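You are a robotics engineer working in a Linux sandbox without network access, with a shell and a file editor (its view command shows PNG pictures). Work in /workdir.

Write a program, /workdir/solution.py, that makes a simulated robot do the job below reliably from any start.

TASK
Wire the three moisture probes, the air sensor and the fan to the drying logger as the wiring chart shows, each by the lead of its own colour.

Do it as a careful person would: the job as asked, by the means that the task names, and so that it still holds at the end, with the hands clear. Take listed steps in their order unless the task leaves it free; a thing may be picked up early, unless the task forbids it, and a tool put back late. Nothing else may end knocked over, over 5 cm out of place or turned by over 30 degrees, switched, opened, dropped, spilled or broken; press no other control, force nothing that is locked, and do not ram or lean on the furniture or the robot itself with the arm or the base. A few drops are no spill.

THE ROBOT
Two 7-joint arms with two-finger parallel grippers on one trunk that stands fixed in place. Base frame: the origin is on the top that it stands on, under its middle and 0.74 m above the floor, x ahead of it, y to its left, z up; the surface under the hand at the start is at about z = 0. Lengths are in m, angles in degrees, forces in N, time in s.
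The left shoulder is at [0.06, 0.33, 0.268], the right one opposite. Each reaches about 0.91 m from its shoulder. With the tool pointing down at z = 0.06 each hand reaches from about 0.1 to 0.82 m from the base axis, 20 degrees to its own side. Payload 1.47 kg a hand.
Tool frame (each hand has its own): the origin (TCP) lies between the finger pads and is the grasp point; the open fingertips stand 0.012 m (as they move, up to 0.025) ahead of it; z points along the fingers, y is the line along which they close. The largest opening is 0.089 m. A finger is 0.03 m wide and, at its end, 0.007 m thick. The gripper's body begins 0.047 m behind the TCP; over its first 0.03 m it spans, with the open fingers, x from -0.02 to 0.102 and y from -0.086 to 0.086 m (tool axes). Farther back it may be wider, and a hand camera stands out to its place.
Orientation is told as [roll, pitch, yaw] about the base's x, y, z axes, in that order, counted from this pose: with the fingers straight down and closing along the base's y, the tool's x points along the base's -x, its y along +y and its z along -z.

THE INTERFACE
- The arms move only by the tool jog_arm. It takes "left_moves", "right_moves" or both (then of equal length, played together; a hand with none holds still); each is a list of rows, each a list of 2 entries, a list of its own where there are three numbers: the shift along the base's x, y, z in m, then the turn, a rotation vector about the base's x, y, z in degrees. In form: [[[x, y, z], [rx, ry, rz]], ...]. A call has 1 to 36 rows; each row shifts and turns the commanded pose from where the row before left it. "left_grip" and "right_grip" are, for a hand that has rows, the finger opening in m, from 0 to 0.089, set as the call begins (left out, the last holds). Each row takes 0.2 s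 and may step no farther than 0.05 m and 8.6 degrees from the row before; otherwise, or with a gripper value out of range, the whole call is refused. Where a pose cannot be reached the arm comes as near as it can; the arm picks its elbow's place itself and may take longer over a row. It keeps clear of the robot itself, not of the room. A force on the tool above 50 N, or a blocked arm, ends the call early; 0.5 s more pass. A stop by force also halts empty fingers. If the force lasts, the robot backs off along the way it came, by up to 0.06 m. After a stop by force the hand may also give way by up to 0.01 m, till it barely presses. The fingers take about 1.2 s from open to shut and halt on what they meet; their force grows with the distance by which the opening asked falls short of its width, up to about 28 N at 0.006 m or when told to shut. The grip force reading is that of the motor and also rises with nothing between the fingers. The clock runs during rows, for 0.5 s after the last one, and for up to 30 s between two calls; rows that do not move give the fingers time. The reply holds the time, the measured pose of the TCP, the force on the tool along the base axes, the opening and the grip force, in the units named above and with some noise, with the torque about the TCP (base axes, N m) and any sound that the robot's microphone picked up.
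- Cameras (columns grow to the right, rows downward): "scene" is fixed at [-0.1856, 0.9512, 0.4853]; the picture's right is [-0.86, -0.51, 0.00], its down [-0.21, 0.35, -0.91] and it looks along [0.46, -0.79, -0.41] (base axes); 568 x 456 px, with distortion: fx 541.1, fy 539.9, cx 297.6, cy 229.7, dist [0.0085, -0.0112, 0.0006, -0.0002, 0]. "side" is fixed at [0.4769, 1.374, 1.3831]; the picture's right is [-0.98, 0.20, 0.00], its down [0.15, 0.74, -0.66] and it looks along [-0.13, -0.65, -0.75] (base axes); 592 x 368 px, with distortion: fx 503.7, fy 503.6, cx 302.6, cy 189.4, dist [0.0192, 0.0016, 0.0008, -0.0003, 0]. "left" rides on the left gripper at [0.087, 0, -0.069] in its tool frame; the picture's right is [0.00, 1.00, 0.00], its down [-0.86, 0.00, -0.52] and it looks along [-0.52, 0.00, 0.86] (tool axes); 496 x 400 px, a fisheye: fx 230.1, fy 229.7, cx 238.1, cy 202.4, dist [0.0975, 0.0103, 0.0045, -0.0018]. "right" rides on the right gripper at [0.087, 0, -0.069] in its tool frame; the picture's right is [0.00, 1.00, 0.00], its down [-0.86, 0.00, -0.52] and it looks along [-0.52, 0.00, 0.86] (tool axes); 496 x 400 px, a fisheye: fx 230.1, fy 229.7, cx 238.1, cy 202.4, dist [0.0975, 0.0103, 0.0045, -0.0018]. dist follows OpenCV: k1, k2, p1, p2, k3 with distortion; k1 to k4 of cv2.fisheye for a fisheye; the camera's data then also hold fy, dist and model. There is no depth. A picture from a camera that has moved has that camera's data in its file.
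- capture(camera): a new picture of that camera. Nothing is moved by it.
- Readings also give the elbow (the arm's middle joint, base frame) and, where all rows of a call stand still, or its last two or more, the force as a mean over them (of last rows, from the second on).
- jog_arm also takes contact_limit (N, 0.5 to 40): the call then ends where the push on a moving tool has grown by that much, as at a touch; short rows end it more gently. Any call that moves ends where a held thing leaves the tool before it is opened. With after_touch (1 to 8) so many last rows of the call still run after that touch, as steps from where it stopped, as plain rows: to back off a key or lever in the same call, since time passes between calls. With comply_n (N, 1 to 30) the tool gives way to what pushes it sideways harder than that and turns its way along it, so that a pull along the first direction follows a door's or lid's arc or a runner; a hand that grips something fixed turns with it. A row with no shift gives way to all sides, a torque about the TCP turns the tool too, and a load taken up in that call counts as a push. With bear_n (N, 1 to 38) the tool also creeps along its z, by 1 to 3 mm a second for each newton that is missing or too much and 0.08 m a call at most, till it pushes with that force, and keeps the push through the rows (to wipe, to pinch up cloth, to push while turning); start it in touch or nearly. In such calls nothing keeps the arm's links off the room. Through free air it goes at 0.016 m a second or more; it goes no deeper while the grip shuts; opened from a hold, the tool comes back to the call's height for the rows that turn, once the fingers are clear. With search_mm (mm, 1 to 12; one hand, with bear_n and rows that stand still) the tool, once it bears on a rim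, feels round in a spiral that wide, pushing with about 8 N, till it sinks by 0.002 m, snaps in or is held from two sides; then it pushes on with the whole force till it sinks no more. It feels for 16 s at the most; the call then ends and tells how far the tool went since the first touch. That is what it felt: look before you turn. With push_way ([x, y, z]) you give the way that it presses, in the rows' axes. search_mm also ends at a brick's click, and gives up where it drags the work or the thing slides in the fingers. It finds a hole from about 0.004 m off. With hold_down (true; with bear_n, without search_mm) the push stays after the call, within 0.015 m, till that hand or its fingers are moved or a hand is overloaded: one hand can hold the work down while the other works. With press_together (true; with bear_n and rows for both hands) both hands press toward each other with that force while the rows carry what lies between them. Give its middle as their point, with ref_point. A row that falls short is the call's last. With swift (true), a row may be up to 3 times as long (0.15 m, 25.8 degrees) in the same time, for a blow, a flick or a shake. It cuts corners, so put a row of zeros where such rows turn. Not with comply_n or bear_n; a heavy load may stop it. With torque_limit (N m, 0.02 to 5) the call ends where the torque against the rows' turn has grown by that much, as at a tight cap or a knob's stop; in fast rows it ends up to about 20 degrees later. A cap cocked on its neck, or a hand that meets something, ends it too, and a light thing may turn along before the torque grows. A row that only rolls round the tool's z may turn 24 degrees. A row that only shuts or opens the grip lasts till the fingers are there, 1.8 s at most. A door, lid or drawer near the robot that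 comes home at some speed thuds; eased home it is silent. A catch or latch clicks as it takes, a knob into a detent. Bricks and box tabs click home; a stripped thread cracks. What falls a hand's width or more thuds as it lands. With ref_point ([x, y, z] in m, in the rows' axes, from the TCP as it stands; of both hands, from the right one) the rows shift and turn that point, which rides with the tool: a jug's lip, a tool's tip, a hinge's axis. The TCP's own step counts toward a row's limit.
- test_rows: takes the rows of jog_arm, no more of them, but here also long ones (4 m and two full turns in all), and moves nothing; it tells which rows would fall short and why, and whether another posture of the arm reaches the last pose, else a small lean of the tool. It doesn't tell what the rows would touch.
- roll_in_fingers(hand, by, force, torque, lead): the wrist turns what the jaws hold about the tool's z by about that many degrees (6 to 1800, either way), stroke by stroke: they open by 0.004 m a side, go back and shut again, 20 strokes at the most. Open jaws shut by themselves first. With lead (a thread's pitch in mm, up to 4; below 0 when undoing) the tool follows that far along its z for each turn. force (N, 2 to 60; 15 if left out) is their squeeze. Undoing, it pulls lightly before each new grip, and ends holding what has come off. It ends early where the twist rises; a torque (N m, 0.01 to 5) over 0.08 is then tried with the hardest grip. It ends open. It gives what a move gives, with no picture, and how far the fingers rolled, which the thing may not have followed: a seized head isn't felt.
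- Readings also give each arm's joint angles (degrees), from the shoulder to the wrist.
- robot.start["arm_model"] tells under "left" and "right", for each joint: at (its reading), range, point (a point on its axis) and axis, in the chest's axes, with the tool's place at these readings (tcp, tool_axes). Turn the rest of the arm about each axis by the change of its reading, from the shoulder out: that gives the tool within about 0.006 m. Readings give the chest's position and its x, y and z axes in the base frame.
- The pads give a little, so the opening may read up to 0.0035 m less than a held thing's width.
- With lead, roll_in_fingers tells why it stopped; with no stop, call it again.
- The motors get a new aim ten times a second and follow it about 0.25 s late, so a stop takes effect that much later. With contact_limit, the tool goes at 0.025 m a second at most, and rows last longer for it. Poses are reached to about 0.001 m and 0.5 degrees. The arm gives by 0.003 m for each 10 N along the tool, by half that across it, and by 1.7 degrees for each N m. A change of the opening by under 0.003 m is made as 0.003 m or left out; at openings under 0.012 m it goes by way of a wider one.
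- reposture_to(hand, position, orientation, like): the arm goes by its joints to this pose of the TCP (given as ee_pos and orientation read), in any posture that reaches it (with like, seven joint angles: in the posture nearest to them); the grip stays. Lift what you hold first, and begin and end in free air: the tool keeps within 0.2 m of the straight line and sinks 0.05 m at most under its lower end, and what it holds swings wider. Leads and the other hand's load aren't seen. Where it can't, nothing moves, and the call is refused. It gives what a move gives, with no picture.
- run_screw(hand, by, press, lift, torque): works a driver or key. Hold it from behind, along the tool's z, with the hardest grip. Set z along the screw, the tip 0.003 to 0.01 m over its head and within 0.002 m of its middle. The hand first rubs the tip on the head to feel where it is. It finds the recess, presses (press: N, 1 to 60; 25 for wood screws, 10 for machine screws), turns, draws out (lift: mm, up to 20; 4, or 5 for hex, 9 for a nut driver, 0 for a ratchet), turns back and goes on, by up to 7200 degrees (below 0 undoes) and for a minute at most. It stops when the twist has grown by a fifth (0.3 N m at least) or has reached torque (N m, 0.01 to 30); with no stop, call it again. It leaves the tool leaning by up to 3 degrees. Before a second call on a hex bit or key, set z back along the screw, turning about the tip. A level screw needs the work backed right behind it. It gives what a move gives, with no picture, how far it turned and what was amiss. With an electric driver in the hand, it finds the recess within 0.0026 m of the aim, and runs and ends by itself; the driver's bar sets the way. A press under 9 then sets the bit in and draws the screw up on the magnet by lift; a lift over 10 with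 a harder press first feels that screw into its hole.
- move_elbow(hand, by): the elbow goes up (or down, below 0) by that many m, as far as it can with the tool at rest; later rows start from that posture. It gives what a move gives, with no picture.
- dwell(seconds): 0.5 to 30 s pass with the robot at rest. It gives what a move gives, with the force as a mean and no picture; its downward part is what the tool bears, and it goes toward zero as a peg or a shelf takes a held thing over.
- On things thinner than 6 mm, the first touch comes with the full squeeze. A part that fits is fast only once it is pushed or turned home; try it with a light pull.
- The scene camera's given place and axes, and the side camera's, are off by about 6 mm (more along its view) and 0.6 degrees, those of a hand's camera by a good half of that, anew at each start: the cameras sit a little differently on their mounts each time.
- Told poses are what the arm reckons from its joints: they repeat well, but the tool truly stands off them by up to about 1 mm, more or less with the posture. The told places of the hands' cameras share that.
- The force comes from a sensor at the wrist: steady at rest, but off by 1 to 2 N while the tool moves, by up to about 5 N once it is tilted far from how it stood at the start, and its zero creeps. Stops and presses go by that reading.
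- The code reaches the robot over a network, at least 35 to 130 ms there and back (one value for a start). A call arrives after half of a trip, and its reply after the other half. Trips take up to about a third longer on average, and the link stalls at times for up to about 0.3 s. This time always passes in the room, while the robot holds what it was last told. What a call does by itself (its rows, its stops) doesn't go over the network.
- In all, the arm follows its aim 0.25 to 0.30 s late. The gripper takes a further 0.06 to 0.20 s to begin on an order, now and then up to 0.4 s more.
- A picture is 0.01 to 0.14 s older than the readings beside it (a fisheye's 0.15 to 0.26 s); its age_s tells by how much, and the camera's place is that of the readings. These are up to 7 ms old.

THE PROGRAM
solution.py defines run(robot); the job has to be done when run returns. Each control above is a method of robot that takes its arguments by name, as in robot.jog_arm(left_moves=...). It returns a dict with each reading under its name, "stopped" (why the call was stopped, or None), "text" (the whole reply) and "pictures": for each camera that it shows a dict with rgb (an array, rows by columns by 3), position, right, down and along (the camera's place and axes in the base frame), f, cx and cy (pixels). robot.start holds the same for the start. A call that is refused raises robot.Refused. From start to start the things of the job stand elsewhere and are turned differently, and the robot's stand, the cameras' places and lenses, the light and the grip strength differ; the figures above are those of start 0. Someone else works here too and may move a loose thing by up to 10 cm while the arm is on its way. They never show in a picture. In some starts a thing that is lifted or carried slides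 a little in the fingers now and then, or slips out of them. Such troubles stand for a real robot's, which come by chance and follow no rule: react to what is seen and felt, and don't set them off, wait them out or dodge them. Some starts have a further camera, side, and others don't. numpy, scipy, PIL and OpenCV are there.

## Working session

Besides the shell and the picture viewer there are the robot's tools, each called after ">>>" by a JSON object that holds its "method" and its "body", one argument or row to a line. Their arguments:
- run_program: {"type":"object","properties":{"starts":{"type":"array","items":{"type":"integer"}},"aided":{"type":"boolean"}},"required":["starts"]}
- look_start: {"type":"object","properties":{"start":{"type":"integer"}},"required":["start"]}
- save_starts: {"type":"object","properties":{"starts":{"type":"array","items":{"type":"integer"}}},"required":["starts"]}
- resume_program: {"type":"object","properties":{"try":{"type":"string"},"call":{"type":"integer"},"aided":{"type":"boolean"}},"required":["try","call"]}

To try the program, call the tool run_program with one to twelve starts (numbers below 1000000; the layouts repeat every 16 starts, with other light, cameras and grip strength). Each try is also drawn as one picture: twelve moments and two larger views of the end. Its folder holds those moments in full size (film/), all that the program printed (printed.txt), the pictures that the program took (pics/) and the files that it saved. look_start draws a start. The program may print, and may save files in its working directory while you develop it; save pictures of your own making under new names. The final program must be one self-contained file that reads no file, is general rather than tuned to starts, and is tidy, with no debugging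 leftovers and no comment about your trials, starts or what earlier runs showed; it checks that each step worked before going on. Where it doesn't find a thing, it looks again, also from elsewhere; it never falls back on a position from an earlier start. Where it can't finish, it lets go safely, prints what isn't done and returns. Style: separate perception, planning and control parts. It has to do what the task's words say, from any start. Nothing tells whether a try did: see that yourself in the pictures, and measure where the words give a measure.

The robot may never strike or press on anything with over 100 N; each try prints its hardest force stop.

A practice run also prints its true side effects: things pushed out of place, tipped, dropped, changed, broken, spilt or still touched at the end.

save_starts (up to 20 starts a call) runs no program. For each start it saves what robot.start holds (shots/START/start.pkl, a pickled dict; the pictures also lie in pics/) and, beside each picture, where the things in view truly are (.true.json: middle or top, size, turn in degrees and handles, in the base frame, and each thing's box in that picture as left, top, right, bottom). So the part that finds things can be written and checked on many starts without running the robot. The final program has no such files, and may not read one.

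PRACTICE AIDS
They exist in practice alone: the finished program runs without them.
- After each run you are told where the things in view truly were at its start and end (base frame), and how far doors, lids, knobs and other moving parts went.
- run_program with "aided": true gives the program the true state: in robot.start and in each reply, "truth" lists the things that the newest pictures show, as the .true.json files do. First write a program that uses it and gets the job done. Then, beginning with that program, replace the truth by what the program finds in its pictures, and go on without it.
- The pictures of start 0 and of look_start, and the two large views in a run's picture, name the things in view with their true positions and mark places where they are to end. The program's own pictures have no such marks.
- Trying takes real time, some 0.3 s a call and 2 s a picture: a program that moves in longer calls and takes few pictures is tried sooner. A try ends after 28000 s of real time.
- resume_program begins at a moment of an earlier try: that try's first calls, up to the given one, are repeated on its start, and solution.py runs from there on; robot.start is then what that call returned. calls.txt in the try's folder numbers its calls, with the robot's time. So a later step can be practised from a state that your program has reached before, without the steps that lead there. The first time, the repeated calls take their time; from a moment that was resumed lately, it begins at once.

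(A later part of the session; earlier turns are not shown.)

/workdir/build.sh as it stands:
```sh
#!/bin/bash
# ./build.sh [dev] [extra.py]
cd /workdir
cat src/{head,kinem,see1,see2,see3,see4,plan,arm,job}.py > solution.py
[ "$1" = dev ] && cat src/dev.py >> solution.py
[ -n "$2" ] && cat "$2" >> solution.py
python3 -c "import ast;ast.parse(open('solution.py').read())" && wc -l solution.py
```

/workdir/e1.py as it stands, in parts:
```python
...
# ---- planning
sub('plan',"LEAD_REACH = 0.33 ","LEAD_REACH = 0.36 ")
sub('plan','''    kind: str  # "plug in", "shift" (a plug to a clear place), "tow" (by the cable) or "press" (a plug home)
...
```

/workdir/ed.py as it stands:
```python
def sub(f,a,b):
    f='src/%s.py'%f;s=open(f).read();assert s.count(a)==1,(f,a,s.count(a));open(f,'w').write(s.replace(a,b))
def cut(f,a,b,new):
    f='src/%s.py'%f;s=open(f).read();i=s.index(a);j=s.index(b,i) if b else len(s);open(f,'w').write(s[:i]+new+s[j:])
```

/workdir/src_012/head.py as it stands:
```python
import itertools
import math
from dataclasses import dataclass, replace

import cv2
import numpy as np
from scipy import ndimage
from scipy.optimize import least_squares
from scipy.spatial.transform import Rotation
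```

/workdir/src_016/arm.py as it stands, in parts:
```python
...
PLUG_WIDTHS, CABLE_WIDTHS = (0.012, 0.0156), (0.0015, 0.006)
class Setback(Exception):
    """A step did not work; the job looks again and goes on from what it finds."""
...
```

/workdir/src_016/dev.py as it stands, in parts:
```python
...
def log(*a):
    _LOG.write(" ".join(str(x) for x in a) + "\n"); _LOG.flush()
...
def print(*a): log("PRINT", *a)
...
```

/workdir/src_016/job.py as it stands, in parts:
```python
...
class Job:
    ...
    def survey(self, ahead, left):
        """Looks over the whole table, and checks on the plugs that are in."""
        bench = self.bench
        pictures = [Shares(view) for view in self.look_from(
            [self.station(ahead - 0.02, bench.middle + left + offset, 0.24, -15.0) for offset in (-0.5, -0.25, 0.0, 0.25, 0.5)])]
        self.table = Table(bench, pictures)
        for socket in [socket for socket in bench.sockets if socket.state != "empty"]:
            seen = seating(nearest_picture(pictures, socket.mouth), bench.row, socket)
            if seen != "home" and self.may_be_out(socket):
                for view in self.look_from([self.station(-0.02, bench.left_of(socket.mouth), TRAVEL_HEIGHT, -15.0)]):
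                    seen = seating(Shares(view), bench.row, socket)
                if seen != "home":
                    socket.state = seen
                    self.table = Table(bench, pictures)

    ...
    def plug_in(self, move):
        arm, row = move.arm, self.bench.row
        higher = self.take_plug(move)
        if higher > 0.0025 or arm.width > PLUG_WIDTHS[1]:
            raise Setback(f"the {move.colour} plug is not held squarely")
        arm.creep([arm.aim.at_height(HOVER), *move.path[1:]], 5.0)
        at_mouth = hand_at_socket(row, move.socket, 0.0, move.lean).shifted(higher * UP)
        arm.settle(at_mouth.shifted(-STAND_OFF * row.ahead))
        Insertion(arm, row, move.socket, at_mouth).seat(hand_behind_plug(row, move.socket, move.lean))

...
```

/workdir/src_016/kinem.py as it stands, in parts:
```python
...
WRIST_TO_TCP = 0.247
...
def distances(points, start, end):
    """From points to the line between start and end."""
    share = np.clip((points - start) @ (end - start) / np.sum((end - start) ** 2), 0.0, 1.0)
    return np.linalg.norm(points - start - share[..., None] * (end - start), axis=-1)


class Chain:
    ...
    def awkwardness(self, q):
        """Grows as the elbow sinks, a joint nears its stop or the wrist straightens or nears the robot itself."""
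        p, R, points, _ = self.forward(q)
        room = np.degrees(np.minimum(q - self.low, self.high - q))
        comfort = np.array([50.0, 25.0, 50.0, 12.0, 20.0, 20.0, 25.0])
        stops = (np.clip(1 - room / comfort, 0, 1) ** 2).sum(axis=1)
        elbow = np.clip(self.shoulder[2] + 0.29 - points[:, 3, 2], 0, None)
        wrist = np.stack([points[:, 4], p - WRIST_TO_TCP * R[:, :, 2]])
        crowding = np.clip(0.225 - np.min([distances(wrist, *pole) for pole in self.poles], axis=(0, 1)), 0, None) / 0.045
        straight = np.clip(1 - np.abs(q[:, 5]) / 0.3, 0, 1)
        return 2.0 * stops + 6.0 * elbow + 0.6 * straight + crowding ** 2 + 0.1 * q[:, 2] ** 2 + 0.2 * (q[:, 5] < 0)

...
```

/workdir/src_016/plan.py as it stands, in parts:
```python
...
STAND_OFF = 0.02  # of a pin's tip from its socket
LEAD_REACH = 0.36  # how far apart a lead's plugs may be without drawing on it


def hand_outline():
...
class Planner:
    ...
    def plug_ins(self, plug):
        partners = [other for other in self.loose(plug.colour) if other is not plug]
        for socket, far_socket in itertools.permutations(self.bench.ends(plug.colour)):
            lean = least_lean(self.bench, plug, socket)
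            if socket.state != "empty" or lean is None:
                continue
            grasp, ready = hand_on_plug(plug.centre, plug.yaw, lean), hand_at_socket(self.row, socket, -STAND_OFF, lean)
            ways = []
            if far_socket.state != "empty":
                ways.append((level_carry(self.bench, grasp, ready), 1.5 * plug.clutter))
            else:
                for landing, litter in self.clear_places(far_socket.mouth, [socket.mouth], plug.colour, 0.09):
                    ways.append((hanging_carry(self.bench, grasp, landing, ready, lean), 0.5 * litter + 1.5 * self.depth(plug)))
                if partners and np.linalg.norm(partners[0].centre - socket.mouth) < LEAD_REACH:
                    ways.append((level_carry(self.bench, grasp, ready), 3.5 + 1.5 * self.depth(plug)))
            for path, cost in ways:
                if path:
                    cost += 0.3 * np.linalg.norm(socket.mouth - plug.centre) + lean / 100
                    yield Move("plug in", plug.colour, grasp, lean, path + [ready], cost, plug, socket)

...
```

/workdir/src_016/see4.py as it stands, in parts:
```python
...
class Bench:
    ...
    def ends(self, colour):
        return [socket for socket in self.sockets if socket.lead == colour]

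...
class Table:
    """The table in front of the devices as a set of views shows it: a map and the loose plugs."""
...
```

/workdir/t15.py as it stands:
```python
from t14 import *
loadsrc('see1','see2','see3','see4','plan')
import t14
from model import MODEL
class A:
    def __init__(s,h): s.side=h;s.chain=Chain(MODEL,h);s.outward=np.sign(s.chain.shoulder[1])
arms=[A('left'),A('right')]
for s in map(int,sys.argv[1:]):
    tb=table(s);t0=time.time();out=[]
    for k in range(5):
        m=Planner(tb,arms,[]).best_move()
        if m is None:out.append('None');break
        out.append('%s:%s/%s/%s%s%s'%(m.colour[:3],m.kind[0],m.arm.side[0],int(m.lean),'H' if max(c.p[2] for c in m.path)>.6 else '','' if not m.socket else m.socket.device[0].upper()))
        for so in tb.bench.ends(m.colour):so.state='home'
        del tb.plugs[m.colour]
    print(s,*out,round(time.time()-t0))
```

View /workdir/tmp/m.png

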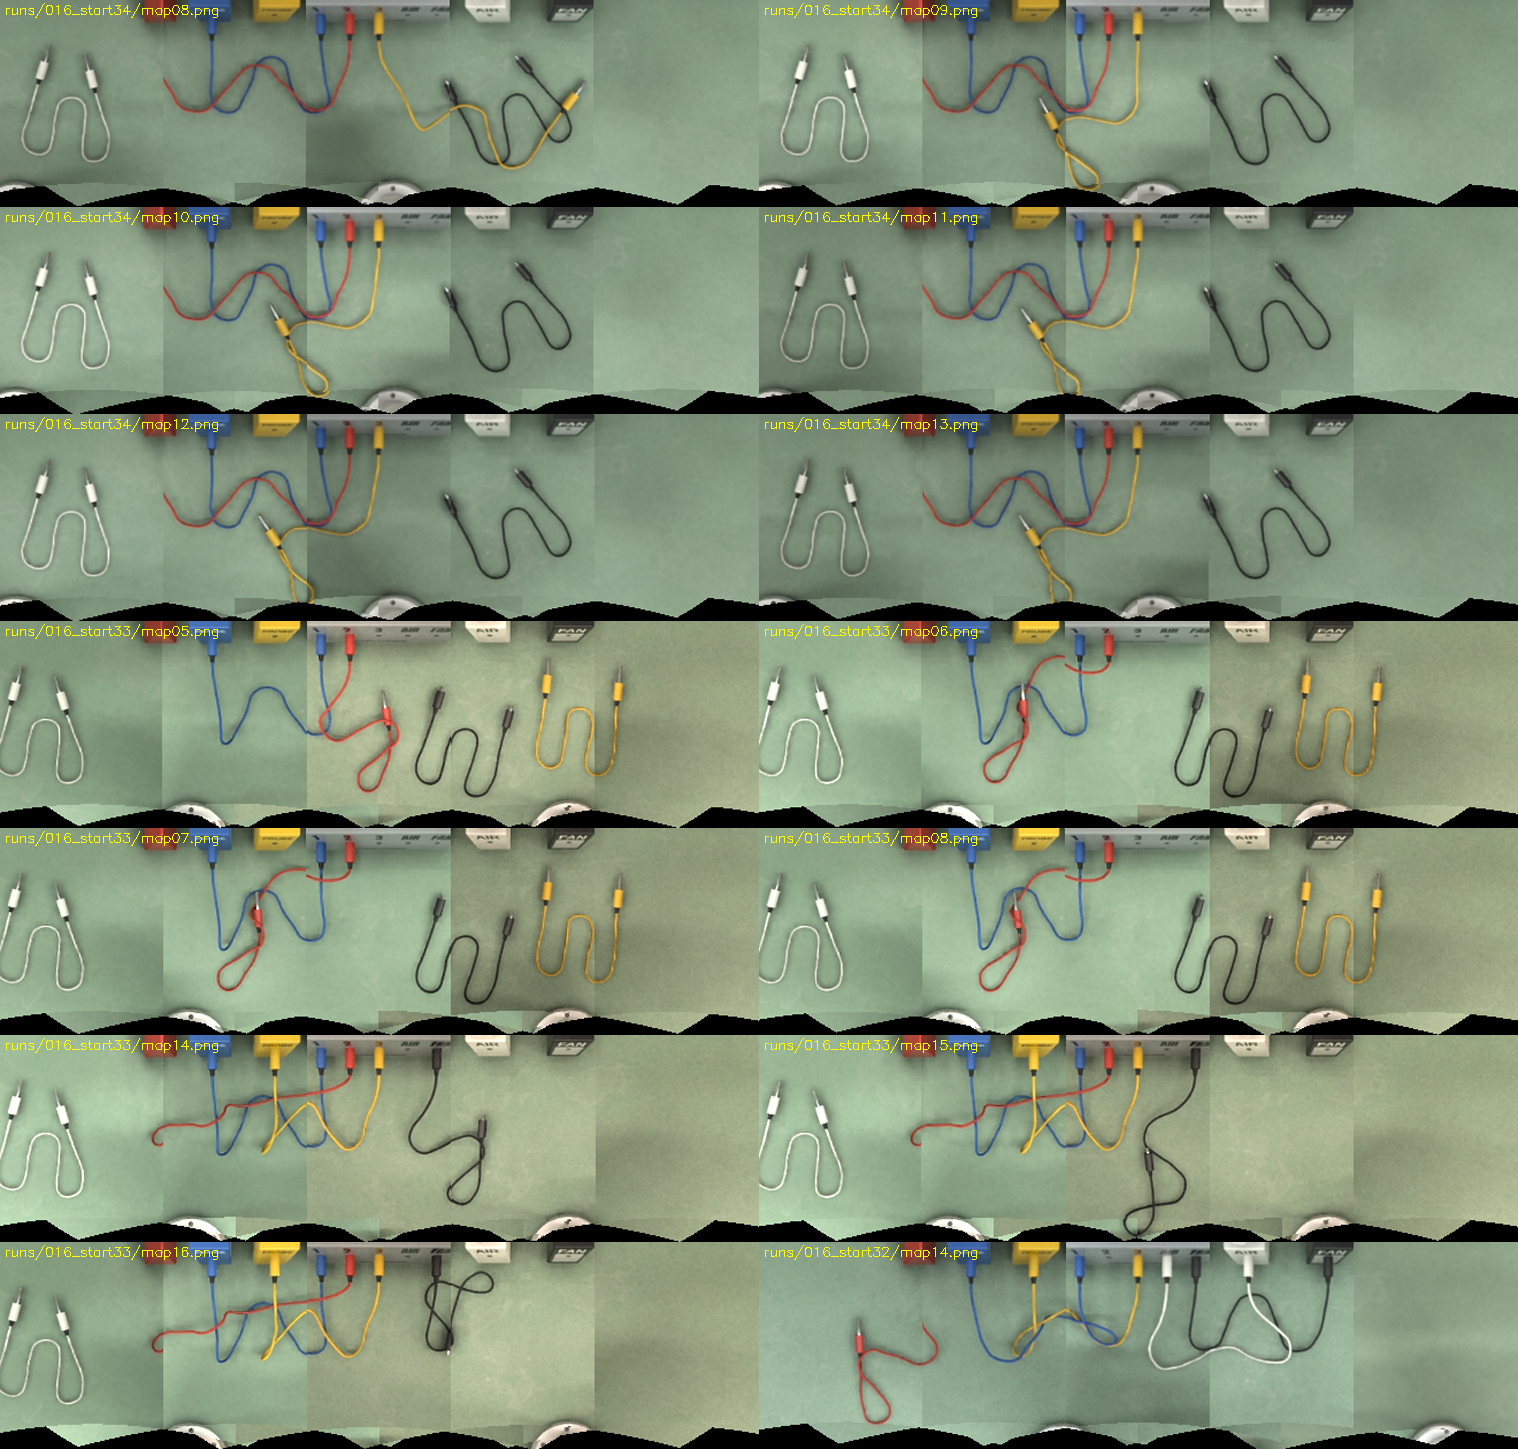

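```bash
cd /workdir && cat > t22.py <<'E'
import re,glob,numpy as np
R={True:[],False:[]}
for f in sorted(glob.glob('runs/01[36]*/log.txt')):
    ev=[l for l in open(f) if l.startswith(('SURVEY','MOVE','PRINT Trying','TAKEN'))]
    for i,l in enumerate(ev):
        if l.startswith('MOVE') and 'hang' in l and 'plug in' in l:
            c=l.split()[4];v=[np.array(x.split(),float) for x in re.findall(r'\[([-\d\. ]+)\]',l)];so=eval(re.search(r'array\((.*?)\)',l).group(1))
            g,land=v[0],v[-1]
            before=eval([e for e in ev[:i] if e.startswith('SURVEY')][-1].split(' ',4)[4]).get(c,[])
            nxt=[k for k in range(i,len(ev)) if ev[k].startswith('SURVEY')]
            if len(before)<2 or not nxt or any('Trying' in e for e in ev[i:nxt[0]]):continue
            before=sorted(before[:2],key=lambda p:np.hypot(*(p[0]-g[:2])))
            nat=np.sign(before[1][0][1]-before[0][0][1])==np.sign(land[1]-so[1])
            after=eval(ev[nxt[0]].split(' ',4)[4]).get(c,[])
            tk=[e for e in ev[nxt[0]:nxt[0]+4] if e.startswith('TAKEN')]
            R[bool(nat)].append((round(abs(land[1]-so[1]),2),after[0][3] if after else 9,round(float(tk[0].split()[1])) if tk else -9,after[0][1] if after else 0))
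for k,v in R.items():print('natural' if k else 'crossed',len(v),' '.join('%.2f:c%d/h%d/%d'%x for x in sorted(v)))
E
python3 t22.py
```

```text
natural 18 0.09:c0/h0/10 0.09:c1/h4/10 0.10:c1/h3/0 0.10:c1/h4/-4 0.10:c1/h4/4 0.13:c0/h0/6 0.15:c0/h0/-10 0.15:c0/h0/-10 0.16:c0/h0/-10 0.16:c0/h0/-8 0.17:c0/h0/-10 0.17:c0/h0/-10 0.17:c0/h1/-8 0.18:c0/h0/-6 0.23:c0/h0/-10 0.28:c0/h2/-26 0.33:c0/h0/-86 0.34:c0/h0/38
crossed 36 0.09:c0/h0/-10 0.09:c0/h0/-6 0.09:c0/h0/2 0.09:c0/h1/-10 0.10:c0/h-9/0 0.10:c0/h0/-12 0.10:c0/h0/-6 0.10:c0/h0/10 0.11:c0/h0/-16 0.11:c0/h0/6 0.11:c0/h0/16 0.13:c0/h0/4 0.13:c0/h0/10 0.15:c0/h0/-20 0.15:c0/h1/-4 0.16:c0/h0/-6 0.16:c0/h0/12 0.17:c0/h0/-10 0.18:c0/h0/-2 0.18:c0/h0/-2 0.18:c0/h2/60 0.19:c0/h0/-2 0.19:c0/h1/8 0.20:c0/h0/-2 0.20:c0/h0/0 0.21:c0/h0/26 0.23:c0/h0/-16 0.23:c0/h0/-12 0.23:c0/h0/10 0.24:c0/h0/-8 0.25:c0/h0/-10 0.25:c0/h1/26 0.27:c0/h0/20 0.32:c0/h0/32 0.32:c1/h4/-38 0.34:c0/h0/36
```

```bash
cd /workdir && python3 - <<'E'
from ed import *
sub('kinem','''or the wrist straightens or nears the robot itself."""''','''the wrist straightens or the arm nears the robot itself."""''')
sub('kinem',"a joint nears its stop the wrist","a joint nears its stop, the wrist")
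sub('kinem',"wrist = np.stack([points[:, 4], p - WRIST_TO_TCP * R[:, :, 2]])","forearm = np.stack([points[:, 3], points[:, 4], p - WRIST_TO_TCP * R[:, :, 2]])")
sub('kinem',"distances(wrist, *pole)","distances(forearm, *pole)")
sub('plan',"LEAD_REACH = 0.36 ","LEAD_REACH = 0.33 ")
sub('plan',"[socket.mouth], plug.colour, 0.09)","[socket.mouth], plug.colour, LOOP_FREE)")
sub('plan',"without drawing on it\n","without drawing on it\nLOOP_FREE = 0.13  # how far apart they must be for the cable not to curl under one of them\n")
sub('job',"        if higher > 0.0025 or arm.width > PLUG_WIDTHS[1]:","""        last_end = all(end.state != "empty" for end in self.bench.ends(move.colour) if end is not move.socket)
        if higher > (0.0045 if last_end else 0.0025) or arm.width > PLUG_WIDTHS[1]:""")
sub('job',"""        self.table = Table(bench, pictures)
        for socket""","""        if not pictures:
            raise Setback("the table could not be looked at")
        self.table = Table(bench, pictures)
        for socket""")
E
./build.sh dev && (python3 t20.py 0 1 2 3 4 5 6 7 > tmp/a.txt 2>&1 & python3 t20.py 8 9 10 11 12 13 14 15 > tmp/b.txt 2>&1; wait); cat tmp/a.txt tmp/b.txt | sed -E 's/:pl//g; s/\([0-9.]+\+(0\.[0-9]|1\.[0-2])\)//g'; grep -n '1688.5\|1689.7' runs/016_start37/calls.txt
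```

```text
1647 solution.py
0 red:st/lH0.49(0.0+1.5) yel:to/r yel/l>LH-0.14 yel/l>Y bla/l>LH-0.24 bla/r>B whi/l>LH-0.20 whi/l>W blu/l>BH0.42 blu/l>L red/l>RH0.51 red/l>L 17
1 whi:st/lH0.54(5.4+1.8) blu/l>BH0.06 blu/l>L red/r>LH-0.17 red/l>R yel/r>LH-0.17 yel/l>Y bla/r>LH-0.23 bla/r>B(0.3+2.0) whi/l>LH0.09(0.8+1.8) whi/r>W 28
2 whi:st/rH-0.50(2.0+2.6) blu/r>LH0.34 blu/l>B yel/r>LH-0.30 yel/r>Y red/r>LH0.34 red/l>R bla/r>LH-0.40 bla/r>B whi/r>WH-0.37 whi/r>L 23
3 red:st/lH0.48 bla/r>LH0.05 bla/r>B whi/r>LH0.09 whi/r>W blu/l>BH0.09 blu/r>L red/l>LH0.33 red/l>R yel:sh/r yel/l>YH0.01 yel/r>L 25
4 whi:st/rH-0.41(1.1+1.3) yel/r>LH-0.17 yel/l>Y blu/l>BH0.55 blu/l>L red/r>LH-0.17 red/l>R bla/r>LH-0.23 bla/r>B(0.3+2.0) whi/r>LH-0.35 whi/r>W(0.2+1.4) 28
5 bla/r>LH-0.34 bla/r>B whi/r>LH0.23 whi/r>W red/r>LH0.24 red/l>R blu/l>BH0.42 blu/r>L yel/r>LH-0.26 yel/r>Y 18
6 whi:st/rH-0.46(1.8+1.7) red/l>LH0.19 red/l>R blu/l>BH0.47 blu/l>L yel/r>LH-0.23 yel/r>Y bla/r>LH-0.23 bla/r>B(0.3+2.0) whi/r>LH-0.35(0.7+1.3) whi/r>W(0.2+1.4) 27
7 whi:st/lH0.48 blu/l>BH0.42 blu/l>L red/l>LH-0.22 red/l>R yel/l>LH-0.23 yel/l>Y bla/l>LH-0.24 bla/r>B whi:sh/l(3.2+1.4) whi/l>LH-0.20 whi/l>W 23
8 bla/r>LH-0.23 bla/r>B(0.3+2.0) whi/l>LH0.14 whi/r>W red/l>LH0.19 red/l>R blu/l>BH0.47 blu/l>L yel/r>YH0.01 yel/l>L 18
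9 whi:st/lH0.48 blu/l>BH0.42 blu/l>L red/l>LH-0.20 red/l>R yel/l>LH-0.20 yel/l>Y bla/l>LH-0.24 bla/r>B whi:sh/l(3.2+1.4) whi/l>LH-0.20 whi/l>W 24
10 red:st/lH0.50 bla/l>LH-0.22 bla/r>B whi/l>LH-0.20 whi/l>W blu/l>BH0.42 blu/l>L red/l>RH0.51 red/l>L yel/r>LH-0.23 yel/l>Y 20
11 red:st/lH0.53 bla/r>LH-0.35 bla/r>B whi/r>LH0.17 whi/r>W blu/l>BH0.15 blu/r>L red/l>RH0.18 red/r>L yel/r>LH-0.26(1.0+1.4) yel/r>Y 27
12 red:st/lH0.48(0.0+1.9) bla/r>LH-0.23 bla/r>B(0.3+2.0) whi/l>LH0.09 whi/r>W blu/l>BH0.01 blu/l>L red/l>RH0.59 red/l>L yel/r>LH-0.26 yel/r>Y 25
13 red:st/lH0.47(0.0+1.5) bla/l>LH-0.22 bla/r>B whi/l>LH-0.20 whi/l>W blu/l>BH0.42 blu/l>L red/l>RH0.51 red/l>L yel/r>LH-0.23 yel/l>Y 21
14 whi:st/lH0.49 blu/r>LH0.34 blu/l>B red/r>LH0.34 red/l>R yel/r>LH-0.28 yel/r>Y bla/r>LH-0.32 bla/r>B whi:sh/l whi/r>LH-0.21(0.9+1.5) whi/r>W 32
15 blu:st/lH0.47 bla/r>LH-0.23 bla/r>B(0.3+2.0) whi/l>LH0.15 whi/r>W red/l>LH0.19 red/l>R blu/l>BH0.47 blu/l>L yel/r>YH0.01 yel/l>L 25
815:815 1688.5 s jog_arm
816:816 1689.7 s jog_arm
```

```bash
cd /workdir && ls && cat build.sh && wc -l src/*.py && cat src/head.py
```

```text
brief.py
build.sh
cam.py
closeups.py
ctx.py
e1.py
e2.py
ed.py
exl2.py
exlib.py
k2.py
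kin.py
model.py
montage.py
pics
prof.py
pv.py
runs
short.sh
shots
solution.py
src
src_012
src_013
src_016
start0
summ.py
sv.py
t1.py
t10.py
t11.py
t12.py
t13.py
t14.py
t15.py
t16.py
t17.py
t18.py
t19.py
t2.py
t20.py
t21.py
t22.py
t3.py
t4.py
t5.py
t6.py
t7.py
t8.py
t9.py
tmp
x_rock.py
#!/bin/bash
# ./build.sh [dev] [extra.py]
cd /workdir
cat src/{head,kinem,see1,see2,see3,see4,plan,arm,job}.py > solution.py
[ "$1" = dev ] && cat src/dev.py >> solution.py
[ -n "$2" ] && cat "$2" >> solution.py
python3 -c "import ast;ast.parse(open('solution.py').read())" && wc -l solution.py
  317 src/arm.py
   67 src/dev.py
   11 src/head.py
  236 src/job.py
  180 src/kinem.py
  308 src/plan.py
  165 src/see1.py
  120 src/see2.py
  122 src/see3.py
  121 src/see4.py
 1647 total
import itertools
import math
from contextlib import suppress
from dataclasses import dataclass, replace

import cv2
import numpy as np
from scipy import ndimage
from scipy.optimize import least_squares
from scipy.spatial.transform import Rotation
```

```bash
cd /workdir && cat src/arm.py
```

```text
# ----------------------------------------------------------------------------
# Control: the arms
# ----------------------------------------------------------------------------
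STILL = [[0.0, 0.0, 0.0], [0.0, 0.0, 0.0]]
FULLY_OPEN = 0.089
PLUG_WIDTHS, CABLE_WIDTHS = (0.012, 0.0156), (0.0015, 0.006)


class Setback(Exception):
    """A step did not work; the job looks again and goes on from what it finds."""


class Snag(Setback):
    """What the hand carries is caught on something."""


class Rig:
    """The link to the robot: keeps the newest readings and the sounds heard."""

    def __init__(self, robot):
        self.robot, self.reading, self.sounds = robot, robot.start, []

    def call(self, control, **arguments):
        try:
            self.reading = getattr(self.robot, control)(**arguments)
        except self.robot.Refused as refusal:
            raise Setback(f"{control} was refused: {refusal}") from refusal
        self.sounds += [line for line in self.reading["text"].splitlines() if line.startswith("heard")]
        return self.reading["stopped"]


class Arm:
    def __init__(self, rig, side):
        self.rig, self.side = rig, side
        self.chain = Chain(rig.robot.start, side)
        self.outward = np.sign(self.chain.shoulder[1])
        self.mount = np.zeros(6)
        self.aim = self.pose

    def read(self, name):
        return np.array(self.rig.reading[f"{self.side}_{name}"], float)

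    @property
    def pose(self):
        return Pose(self.read("ee_pos"), from_angles(*self.read("orientation")))

    @property
    def joints(self):
        return np.radians(self.read("joint angles"))

    @property
    def width(self):
        return float(self.read("width"))

    @property
    def holds_something(self):
        return CABLE_WIDTHS[0] < self.width < OPENING - 0.002

    @property
    def force(self):
        return self.read("mean force" if f"{self.side}_mean force" in self.rig.reading else "force")

    @property
    def shortfall(self):
        return np.linalg.norm(self.pose.p - self.aim.p)

    def jog(self, *corners, grip=None, rest=0, limit=None, step=0.04):
        """Straight legs through the corners, then `rest` still rows. Tells whether a touch ended it."""
        poses = [self.aim] + subdivide([self.aim, *corners], step)
        rows = [[(b.p - a.p).tolist(), turn_between(a.R, b.R).tolist()] for a, b in zip(poses, poses[1:])]
        rows += [STILL] * rest
        options = {} if limit is None else {"contact_limit": limit}
        if grip is not None:
            options[f"{self.side}_grip"] = grip
        for first in range(0, len(rows), 36):
            if self.rig.call("jog_arm", **{f"{self.side}_moves": rows[first:first + 36]}, **options):
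                self.aim = self.pose
                return True
        self.aim = poses[-1]
        return False

    def reposture(self, pose, joints):
        stopped = self.rig.call("reposture_to", hand=self.side, position=pose.p.tolist(),
                                orientation=to_angles(pose.R).tolist(), like=np.degrees(joints).tolist())
        self.aim = self.pose if stopped else pose
        if stopped:
            raise Setback(f"the {self.side} arm was stopped: {stopped}")

    def swing(self, pose, joints, halvings=2):
        """To a quite different posture, high in free air; by way of the postures in between where it is too far at once."""
        try:
            self.reposture(pose, joints)
        except Setback:
            between = (self.joints + joints) / 2
            (p,), (R,), _, _ = self.chain.forward(between[None])
            if not halvings or self.rig.reading["stopped"] or p[2] < 0.3 or p[0] > 0.55:
                raise
            self.swing(Pose(p, R), between, halvings - 1)
            self.swing(pose, joints, halvings - 1)

    def glide(self, poses, run):
        """Along planned poses by the joints, in as few strides as keep the tool on the path."""
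        here = 0
        while here < len(poses) - 1:
            for there in range(len(poses) - 1, here, -1):
                passed = self.chain.forward(np.linspace(run[here], run[there], there - here + 1))[0]
                if np.abs(passed - [pose.p for pose in poses[here:there + 1]]).max() < 0.015:
                    break
            try:
                self.reposture(poses[there], run[there])
            except Setback:
                if self.rig.reading["stopped"] or self.jog(*poses[here + 1:there + 1]):
                    raise
                self.check_arrival(0.02)
            here = there

    def feel_along(self, poses, limit):
        """Through the poses, and on past any touch that leaves no force behind."""
        free = self.force
        for _ in range(3):
            if not self.jog(*poses, limit=limit):
                return
            self.jog(rest=3)
            if np.linalg.norm(self.force - free) > 0.6 * limit:
                break
            poses = poses[np.argmin([np.linalg.norm(pose.p - self.aim.p) for pose in poses]):]
        raise Snag(f"the {self.side} hand was held up")

    def creep(self, corners, limit):
        """Through the corners with something in the fingers, slowly and feeling for a snag."""
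        poses = [self.aim] + subdivide([self.aim, *corners])
        run = self.chain.track(poses, self.joints[None])[0]
        for here in range(0, len(poses) - 1, 4):
            there = min(here + 4, len(poses) - 1)
            self.feel_along(poses[here + 1:there + 1], limit)
            if not self.holds_something:
                raise Setback(f"the {self.side} hand lost its hold")
            if run is not None and (np.abs(self.joints - run[there]).max() > 0.35 or self.shortfall > 0.004):
                with suppress(Setback):
                    self.reposture(poses[there], run[there])
            self.check_arrival(0.02)

    def check_arrival(self, tolerance=0.004):
        if self.shortfall > tolerance:
            self.aim = self.pose
            raise Setback(f"the {self.side} arm fell short")

    def settle(self, pose):
        """Exactly to a pose nearby in free air, and at rest."""
        self.aim = self.pose
        self.jog(pose, rest=3)
        self.check_arrival()

    def travel(self, pose, *onward):
        """Empty-handed over the devices to a pose, in a posture that can go on through the onward corners."""
        if self.aim.p[2] < TRAVEL_HEIGHT - 0.005:
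            self.jog(self.aim.at_height(TRAVEL_HEIGHT))
        above = pose.raised_to(TRAVEL_HEIGHT)
        later = subdivide([above, pose, *onward], 0.06, 12.0)
        way = [self.aim] + subdivide(round_columns(self.aim, above))
        run, cost = self.chain.track(way + later, self.joints[None])
        if cost > 0.8:
            leave, arrive = (Pose(np.array([COLUMN_LANE, self.outward * max(0.0, self.outward * end.p[1]), 0.33]), end.R)
                             for end in (self.aim, above))
            fresh_way = [arrive] + subdivide([arrive, above])
            fresh_run, fresh_cost = self.chain.route(fresh_way + later)
            if fresh_cost < cost - 0.4:
                self.jog(leave)
                self.swing(arrive, fresh_run[0])
                way, run = fresh_way, fresh_run
        if run is None:
            raise Setback(f"the {self.side} arm cannot get there")
        self.glide(way, run)
        self.jog(pose, rest=2)

    def touch_down(self, pose):
        """Down to where the fingertips meet the table under a grasp pose, and 1 mm up. Tells how much higher that is."""
        if not all(self.jog(pose.shifted(0.008 * UP), limit=3.0) for _ in range(3)):  # a cable gives way to a second push
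            self.check_arrival()
            self.jog(pose.shifted(-0.005 * UP), limit=3.0, step=0.002)
        self.jog(self.aim.shifted(0.001 * UP), rest=1)
        return self.pose.p[2] - pose.p[2]

    def grip(self, narrowest, widest):
        self.jog(grip=0.0, rest=5)
        width = self.width
        if not narrowest < width < widest:
            self.jog(grip=OPENING, rest=4)
            raise Setback(f"the {self.side} fingers closed to {1000 * width:.1f} mm")

    def let_go(self):
        """Takes the load off, opens and rises."""
        self.jog(self.pose, rest=1)
        self.jog(grip=OPENING, rest=4)
        self.jog(self.aim.raised_to(HOVER))
        self.jog(self.aim.raised_to(TRAVEL_HEIGHT), grip=FULLY_OPEN, rest=2)


# ----------------------------------------------------------------------------
# Control: a plug into its socket
# ----------------------------------------------------------------------------
POKES = [(0, 0), (0, 2), (0, -2), (0, 4), (2, 1), (-2, 1), (2, -1), (-2, -1), (0, -4), (0, 6)]  # mm left, up
ROCKING = (-4.0, -4.0, 12.0, 4.0, -8.0)  # degrees nose down, each from the last
ENTRY_PUSH, GRIP_PUSH, FIRM_PUSH = 15.0, 24.0, 42.0  # N: to enter, with the fingers on the body, and from behind it


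class Insertion:
    """Feels a plug into its socket and keeps the socket's state. `at_mouth` is the tool's pose with the pin's tip at the mouth."""

    def __init__(self, arm, row, socket, at_mouth):
        self.arm, self.row, self.socket, self.at_mouth = arm, row, socket, at_mouth
        self.pin = PIN_LENGTH[socket.lead]
        self.sounds_before = len(arm.rig.sounds)
        self.take_zero()

    def take_zero(self):
        self.zero_force, self.zero_torque = self.arm.force, self.arm.read("torque")

    @property
    def depth(self):
        return (self.arm.pose.p - self.at_mouth.p) @ self.row.ahead

    @property
    def load(self):
        return (self.zero_force - self.arm.force) @ self.row.ahead

    @property
    def snapped(self):
        return any("snap" in sound for sound in self.arm.rig.sounds[self.sounds_before:])

    @property
    def wedged(self):
        """Whether a push that went no further ended between the device's face and the socket's spring."""
        return not self.snapped and 0.008 < self.depth < self.pin - 0.012

    def at_depth(self, depth):
        return self.arm.pose.shifted((depth - self.depth) * self.row.ahead)

    def enter(self):
        """Pokes round the expected place till the pin's tip goes in."""
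        arm, ahead, entered = self.arm, self.row.ahead, 0.4 * self.pin
        for left, up in POKES:
            spot = self.at_mouth.shifted((left * self.row.left + up * UP) / 1000)
            if arm.jog(spot.shifted(-0.005 * ahead), limit=4.0, step=0.004, rest=3):
                break
            self.take_zero()
            arm.jog(spot.shifted(entered * ahead), limit=4.0, step=0.001)
            if arm.width < PLUG_WIDTHS[0]:
                break
            self.work_in(ENTRY_PUSH, entered)
            if self.depth > entered or self.snapped:
                return
            arm.jog(self.at_depth(-0.005))
        arm.jog(self.at_depth(-STAND_OFF))
        raise Setback(f"the {self.socket.lead} plug did not find its socket")

    def push(self, most_force, most_depth):
        """Pushes straight in, giving way sideways, up to a limit or, once the plug has snapped, up to its stop."""
        arm, ahead, latched = self.arm, self.row.ahead, False
        arm.jog(rest=3)
        for _ in range(60):
            if self.snapped and not latched:
                latched, most_force, most_depth = True, min(self.load + 7.0, FIRM_PUSH), self.depth + 0.0025
            if self.load > most_force or self.depth > most_depth:
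                return
            pose, force = arm.pose, arm.force - self.zero_force
            sideways = force + self.load * ahead
            lever = pose.p - self.socket.mouth - 0.3 * self.pin * ahead
            moment = arm.read("torque") - self.zero_torque + np.cross(lever, force)
            turn = 1.5 * (moment - (moment @ ahead) * ahead) + 0.5 * turn_between(pose.R, self.at_mouth.R)
            advance = min(0.002, 0.0005 + 0.00025 * (most_force - self.load)) * (np.linalg.norm(sideways) < 1.5)
            shift = advance * ahead + 0.00035 * sideways + np.cross(np.radians(turn), lever)
            if arm.jog(Pose(arm.aim.p + shift, turned(turn) @ arm.aim.R), rest=3):
                return

    def work_in(self, most_force, most_depth):
        """Pushes the held plug in. One that hangs askew in the fingers wedges, and is rocked straight."""
        self.push(most_force, most_depth)
        for tilt in ROCKING:
            if self.depth > most_depth or not self.wedged:
                return
            self.at_mouth = self.at_mouth.swung(self.socket.mouth, tilt * self.row.left)
            self.arm.jog(self.arm.aim.swung(self.socket.mouth, tilt * self.row.left), limit=12.0, step=0.001)
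            self.push(most_force, most_depth)

    def push_from_behind(self):
        """With the fingers round the cable, pushes on the back of the plug's body."""
        arm, butting = self.arm, self.pin - BODY_LENGTH + FINGER_GAP
        arm.jog(grip=0.0095, rest=6)
        self.take_zero()
        arm.jog(self.at_depth(butting), limit=4.0, step=0.0015)
        self.push(FIRM_PUSH, butting + 0.004)
        if self.snapped or (self.load > GRIP_PUSH and self.depth > butting - 0.0005):
            self.socket.state = "home"
        elif self.load < 4.0:
            self.socket.state = "empty"
        arm.jog(self.at_depth(self.depth - 0.002))

    def seat(self, behind):
        """The held plug from in front of the socket to home. `behind` stands for at_mouth where the grip is too weak for that."""
        arm = self.arm
        self.enter()
        self.work_in(GRIP_PUSH, self.pin + 0.0025)
        if self.wedged:
            arm.jog(self.at_depth(-STAND_OFF), step=0.002)
            raise Setback(f"the {self.socket.lead} plug wedged in its socket")
        self.socket.state = "partly"
        arm.jog(arm.pose, rest=1)
        arm.jog(grip=OPENING, rest=4)
        if self.snapped:
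            self.socket.state = "home"
            return
        self.at_mouth = behind
        arm.jog(self.at_depth(-BODY_LENGTH), behind.shifted(-BODY_LENGTH * self.row.ahead), limit=4.0)
        self.push_from_behind()
```

```bash
cd /workdir && cat src/job.py
```

```text
# ----------------------------------------------------------------------------
# The job
# ----------------------------------------------------------------------------
MOST_MOVES = 40
SURVEY_SHIFTS = ((0.0, 0.0), (0.04, 0.1), (-0.07, -0.1))  # ahead, left: other places to look from


class Job:
    def __init__(self, robot):
        self.rig = Rig(robot)
        self.arms = [Arm(self.rig, side) for side in ("left", "right")]
        self.at_work = sorted(self.arms, key=lambda arm: -arm.outward * arm.aim.p[1])
        self.bench, self.table, self.tried = None, None, []

    # Looking

    def park(self, but=None):
        for arm in [arm for arm in self.at_work if arm is not but]:
            arm.travel(tool_pose([COLUMN_LANE, 0.8 * arm.outward, 0.4], 10.0 * arm.outward))
        self.at_work = [but] if but else []

    def look(self, arm):
        picture = self.rig.robot.capture(camera=arm.side)["pictures"][arm.side]
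        return View(picture, arm.side, arm.width, arm.mount)

    def look_from(self, stations):
        """Views from those of the (arm, pose) stations that can be reached."""
        views = []
        for arm in sorted(self.arms, key=lambda arm: arm not in self.at_work):
            poses = [pose for owner, pose in stations if owner is arm]
            while poses:
                poses.sort(key=lambda pose: -np.linalg.norm(pose.p - arm.aim.p))
                pose = poses.pop()
                try:
                    self.park(but=arm)
                    arm.travel(pose)
                    views.append(self.look(arm))
                except Setback as setback:
                    print(f"A view is left out: {setback}.")
        return views

    def station(self, ahead, left, height, lean):
        """A pose to look from, with the arm that is best placed for it."""
        pose = tool_pose(self.bench.row.point(ahead, left, height), self.bench.row.yaw, lean)
        return max(self.arms, key=lambda arm: arm.outward * pose.p[1] + 0.24 * (arm in self.at_work)), pose

    def find_sockets(self):
        views = []
        for _, shift in SURVEY_SHIFTS:
            views += self.look_from([(arm, tool_pose([0.30, arm.outward * y + shift / 2, TRAVEL_HEIGHT], 0.0, 20.0))
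                                     for arm in self.arms for y in (0.6, 0.4, 0.2, 0.0)])
            holes = locate_holes(views)[0]
            if len(holes) < 3:
                continue
            row, stations = fit_row(holes)[0], []
            for arm in self.arms:
                outward = arm.outward * row.local(holes)[:, 1]
                inner, outer = max(outward.min(), -0.15), max(outward.max() + 0.06, 0.0)
                for k, place in enumerate(np.linspace(inner, outer, max(3, round((outer - inner) / 0.12)))):
                    stations.append((arm, tool_pose(row.point(-0.1, arm.outward * place - shift / 2, 0.14), row.yaw + 18.0 * (-1) ** k, 20.0)))
            views += self.look_from(stations)
            holes, mounts = locate_holes(views)
            row = fit_row(holes)[0]
            sockets = name_sockets(views, row, holes)
            if sockets_complete(sockets):
                for arm in self.arms:
                    arm.mount = mounts.get(arm.side, arm.mount)
                self.bench = Bench(row, sockets, [arm.chain.shoulder for arm in self.arms])
                return
        raise Setback("the sockets were not all found")

    def read_wiring(self):
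        bench = self.bench
        for ahead, left in itertools.product((-0.03, -0.09), (-0.16, -0.06, -0.26, 0.06, 0.18)):
            for view in self.look_from([self.station(ahead, bench.middle + left, 0.34, 50.0)]):
                wiring = read_chart(view, bench.row, bench.logger)
                if wiring:
                    for socket in bench.sockets:
                        socket.lead = socket.device
                    for colour, socket in wiring.items():
                        socket.lead = colour
                    return
        raise Setback("the wiring chart could not be read")

    def survey(self, ahead, left):
        """Looks over the whole table, and checks on the plugs that are in."""
        bench = self.bench
        pictures = [Shares(view) for view in self.look_from(
            [self.station(ahead - 0.02, bench.middle + left + offset, 0.24, -15.0) for offset in (-0.5, -0.25, 0.0, 0.25, 0.5)])]
        if not pictures:
            raise Setback("the table could not be looked at")
        self.table = Table(bench, pictures)
        for socket in [socket for socket in bench.sockets if socket.state != "empty"]:
            seen = seating(nearest_picture(pictures, socket.mouth), bench.row, socket)
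            if seen != "home" and self.may_be_out(socket):
                for view in self.look_from([self.station(-0.02, bench.left_of(socket.mouth), TRAVEL_HEIGHT, -15.0)]):
                    seen = seating(Shares(view), bench.row, socket)
                if seen != "home":
                    socket.state = seen
                    self.table = Table(bench, pictures)

    def may_be_out(self, socket):
        """Other cables can hide a plug that snapped home, so it takes a second sign to doubt it."""
        free_ends = sum(end.state == "empty" for end in self.bench.ends(socket.lead))
        return (socket.state != "home" or any("pop" in sound for sound in self.rig.sounds)
                or len(self.table.loose_plugs(socket.lead)) > free_ends)

    # Handling

    def take_plug(self, move):
        """Looks at the plug from close by and grips it. Tells how much higher than planned the hand holds it."""
        arm = move.arm
        plug = fit_plug(Shares(self.look(arm)), move.colour, move.plug.centre, 10, move.plug.yaw + np.arange(-16, 17, 8))
        grasp = hand_on_plug(plug.centre, plug.yaw, move.lean)
        if plug.score < LEAST_SCORE or not hand_clear(self.bench, [grasp], margin=0.0):
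            raise Setback(f"the {move.colour} plug is not where it was seen")
        arm.settle(grasp.at_height(HOVER))
        higher = arm.touch_down(grasp)
        if higher > 0.008:
            raise Setback(f"something lies under the fingers at the {move.colour} plug")
        arm.grip(PLUG_WIDTHS[0], 0.02)
        return higher

    def reach_socket(self, move):
        if all(move.arm.jog(move.grasp, limit=3.0, rest=3) for _ in range(2)):
            raise Setback(f"something is in the way at the {move.colour} lead's socket")
        move.arm.check_arrival()

    def lay(self, arm, down):
        """Carries what the hand holds to a place on the table."""
        arm.creep(level_carry(self.bench, arm.aim, down) or [arm.aim.raised_to(TRAVEL_HEIGHT), down.at_height(TRAVEL_HEIGHT)], 5.0)
        arm.touch_down(down)

    def plug_in(self, move):
        arm, row = move.arm, self.bench.row
        higher = self.take_plug(move)
        last_end = all(end.state != "empty" for end in self.bench.ends(move.colour) if end is not move.socket)
        if higher > (0.0045 if last_end else 0.0025) or arm.width > PLUG_WIDTHS[1]:
            raise Setback(f"the {move.colour} plug is not held squarely")
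        arm.creep([arm.aim.at_height(HOVER), *move.path[1:]], 5.0)
        at_mouth = hand_at_socket(row, move.socket, 0.0, move.lean).shifted(higher * UP)
        arm.settle(at_mouth.shifted(-STAND_OFF * row.ahead))
        Insertion(arm, row, move.socket, at_mouth).seat(hand_behind_plug(row, move.socket, move.lean))

    def shift(self, move):
        self.take_plug(move)
        self.lay(move.arm, move.path[-1])

    def stow(self, move):
        self.take_plug(move)
        move.arm.creep([move.arm.aim.at_height(HOVER), *move.path[1:-1]], 5.0)
        move.arm.touch_down(move.path[-1])

    def unplug(self, move):
        arm = move.arm
        self.reach_socket(move)
        arm.grip(*PLUG_WIDTHS)
        if arm.jog(move.path[0], step=0.002, rest=3) or arm.width < PLUG_WIDTHS[0]:
            raise Setback(f"the {move.colour} plug did not come out")
        move.socket.state = "empty"
        self.lay(arm, move.path[-1])

    def tow(self, move):
        arm = move.arm
        arm.settle(move.grasp.at_height(HOVER))
        if arm.touch_down(move.grasp) > 0.01:
            raise Setback(f"something lies under the fingers at the {move.colour} cable")
        arm.grip(*CABLE_WIDTHS)
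        arm.creep(move.path, 4.0)

    def press(self, move):
        self.reach_socket(move)
        row = self.bench.row
        Insertion(move.arm, row, move.socket, hand_behind_plug(row, move.socket, move.lean)).push_from_behind()

    def put_down(self, move, snagged):
        """Lays what the hand holds on the table: on a clear place, else right below or where it came from."""
        arm = move.arm
        if move.plug and not snagged:
            for place in Planner(self.table, self.arms, self.tried).laying_places(arm, move)[:2]:
                with suppress(Setback):
                    return self.lay(arm, place)
        below = tool_pose([*arm.aim.p[:2], move.grasp.p[2]], to_angles(arm.aim.R)[2], move.lean)
        for place in (below, below.shifted(-0.06 * self.bench.row.ahead), move.grasp):
            with suppress(Setback):
                if hand_clear(self.bench, subdivide([arm.aim, place.at_height(arm.aim.p[2]), place]), margin=0.0):
                    arm.jog(place.at_height(arm.aim.p[2]), limit=5.0)
                    if arm.touch_down(place) < 0.04:
                        return

    def perform(self, move):
        arm = move.arm
        try:
            self.park(but=arm)
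            arm.jog(grip=OPENING, rest=1)
            arm.travel(move.grasp.at_height(HOVER), move.grasp, *move.path)
            {"plug in": self.plug_in, "press": self.press, "unplug": self.unplug,
             "shift": self.shift, "stow": self.stow, "tow": self.tow}[move.kind](move)
        except Setback as setback:
            print(f"Trying again: {setback}.")
            if arm.holds_something and (move.socket is None or move.socket.state == "empty"):
                self.put_down(move, isinstance(setback, Snag))
        self.tried.append(move)
        arm.let_go()

    def wire(self):
        self.park()
        self.find_sockets()
        self.read_wiring()
        in_vain = 0
        for _ in range(MOST_MOVES):
            self.survey(*SURVEY_SHIFTS[in_vain])
            if not self.bench.open_leads():
                return
            move = Planner(self.table, self.arms, self.tried).best_move()
            in_vain = 0 if move else in_vain + 1
            if in_vain == len(SURVEY_SHIFTS):
                raise Setback("no way was found to take hold of the remaining leads")
            if move:
                self.perform(move)


def run(robot):
    job = Job(robot)
    try:
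        job.wire()
    except Setback as setback:
        print(f"Giving up: {setback}.")
    try:
        job.park()
    except Setback as setback:
        print(f"The hands are not parked: {setback}.")
    undone = job.bench.open_leads() if job.bench and job.table else COLOURS
    print(f"Not wired: the {', '.join(undone)} lead(s)." if undone else "All five leads are plugged in as the chart shows.")
```

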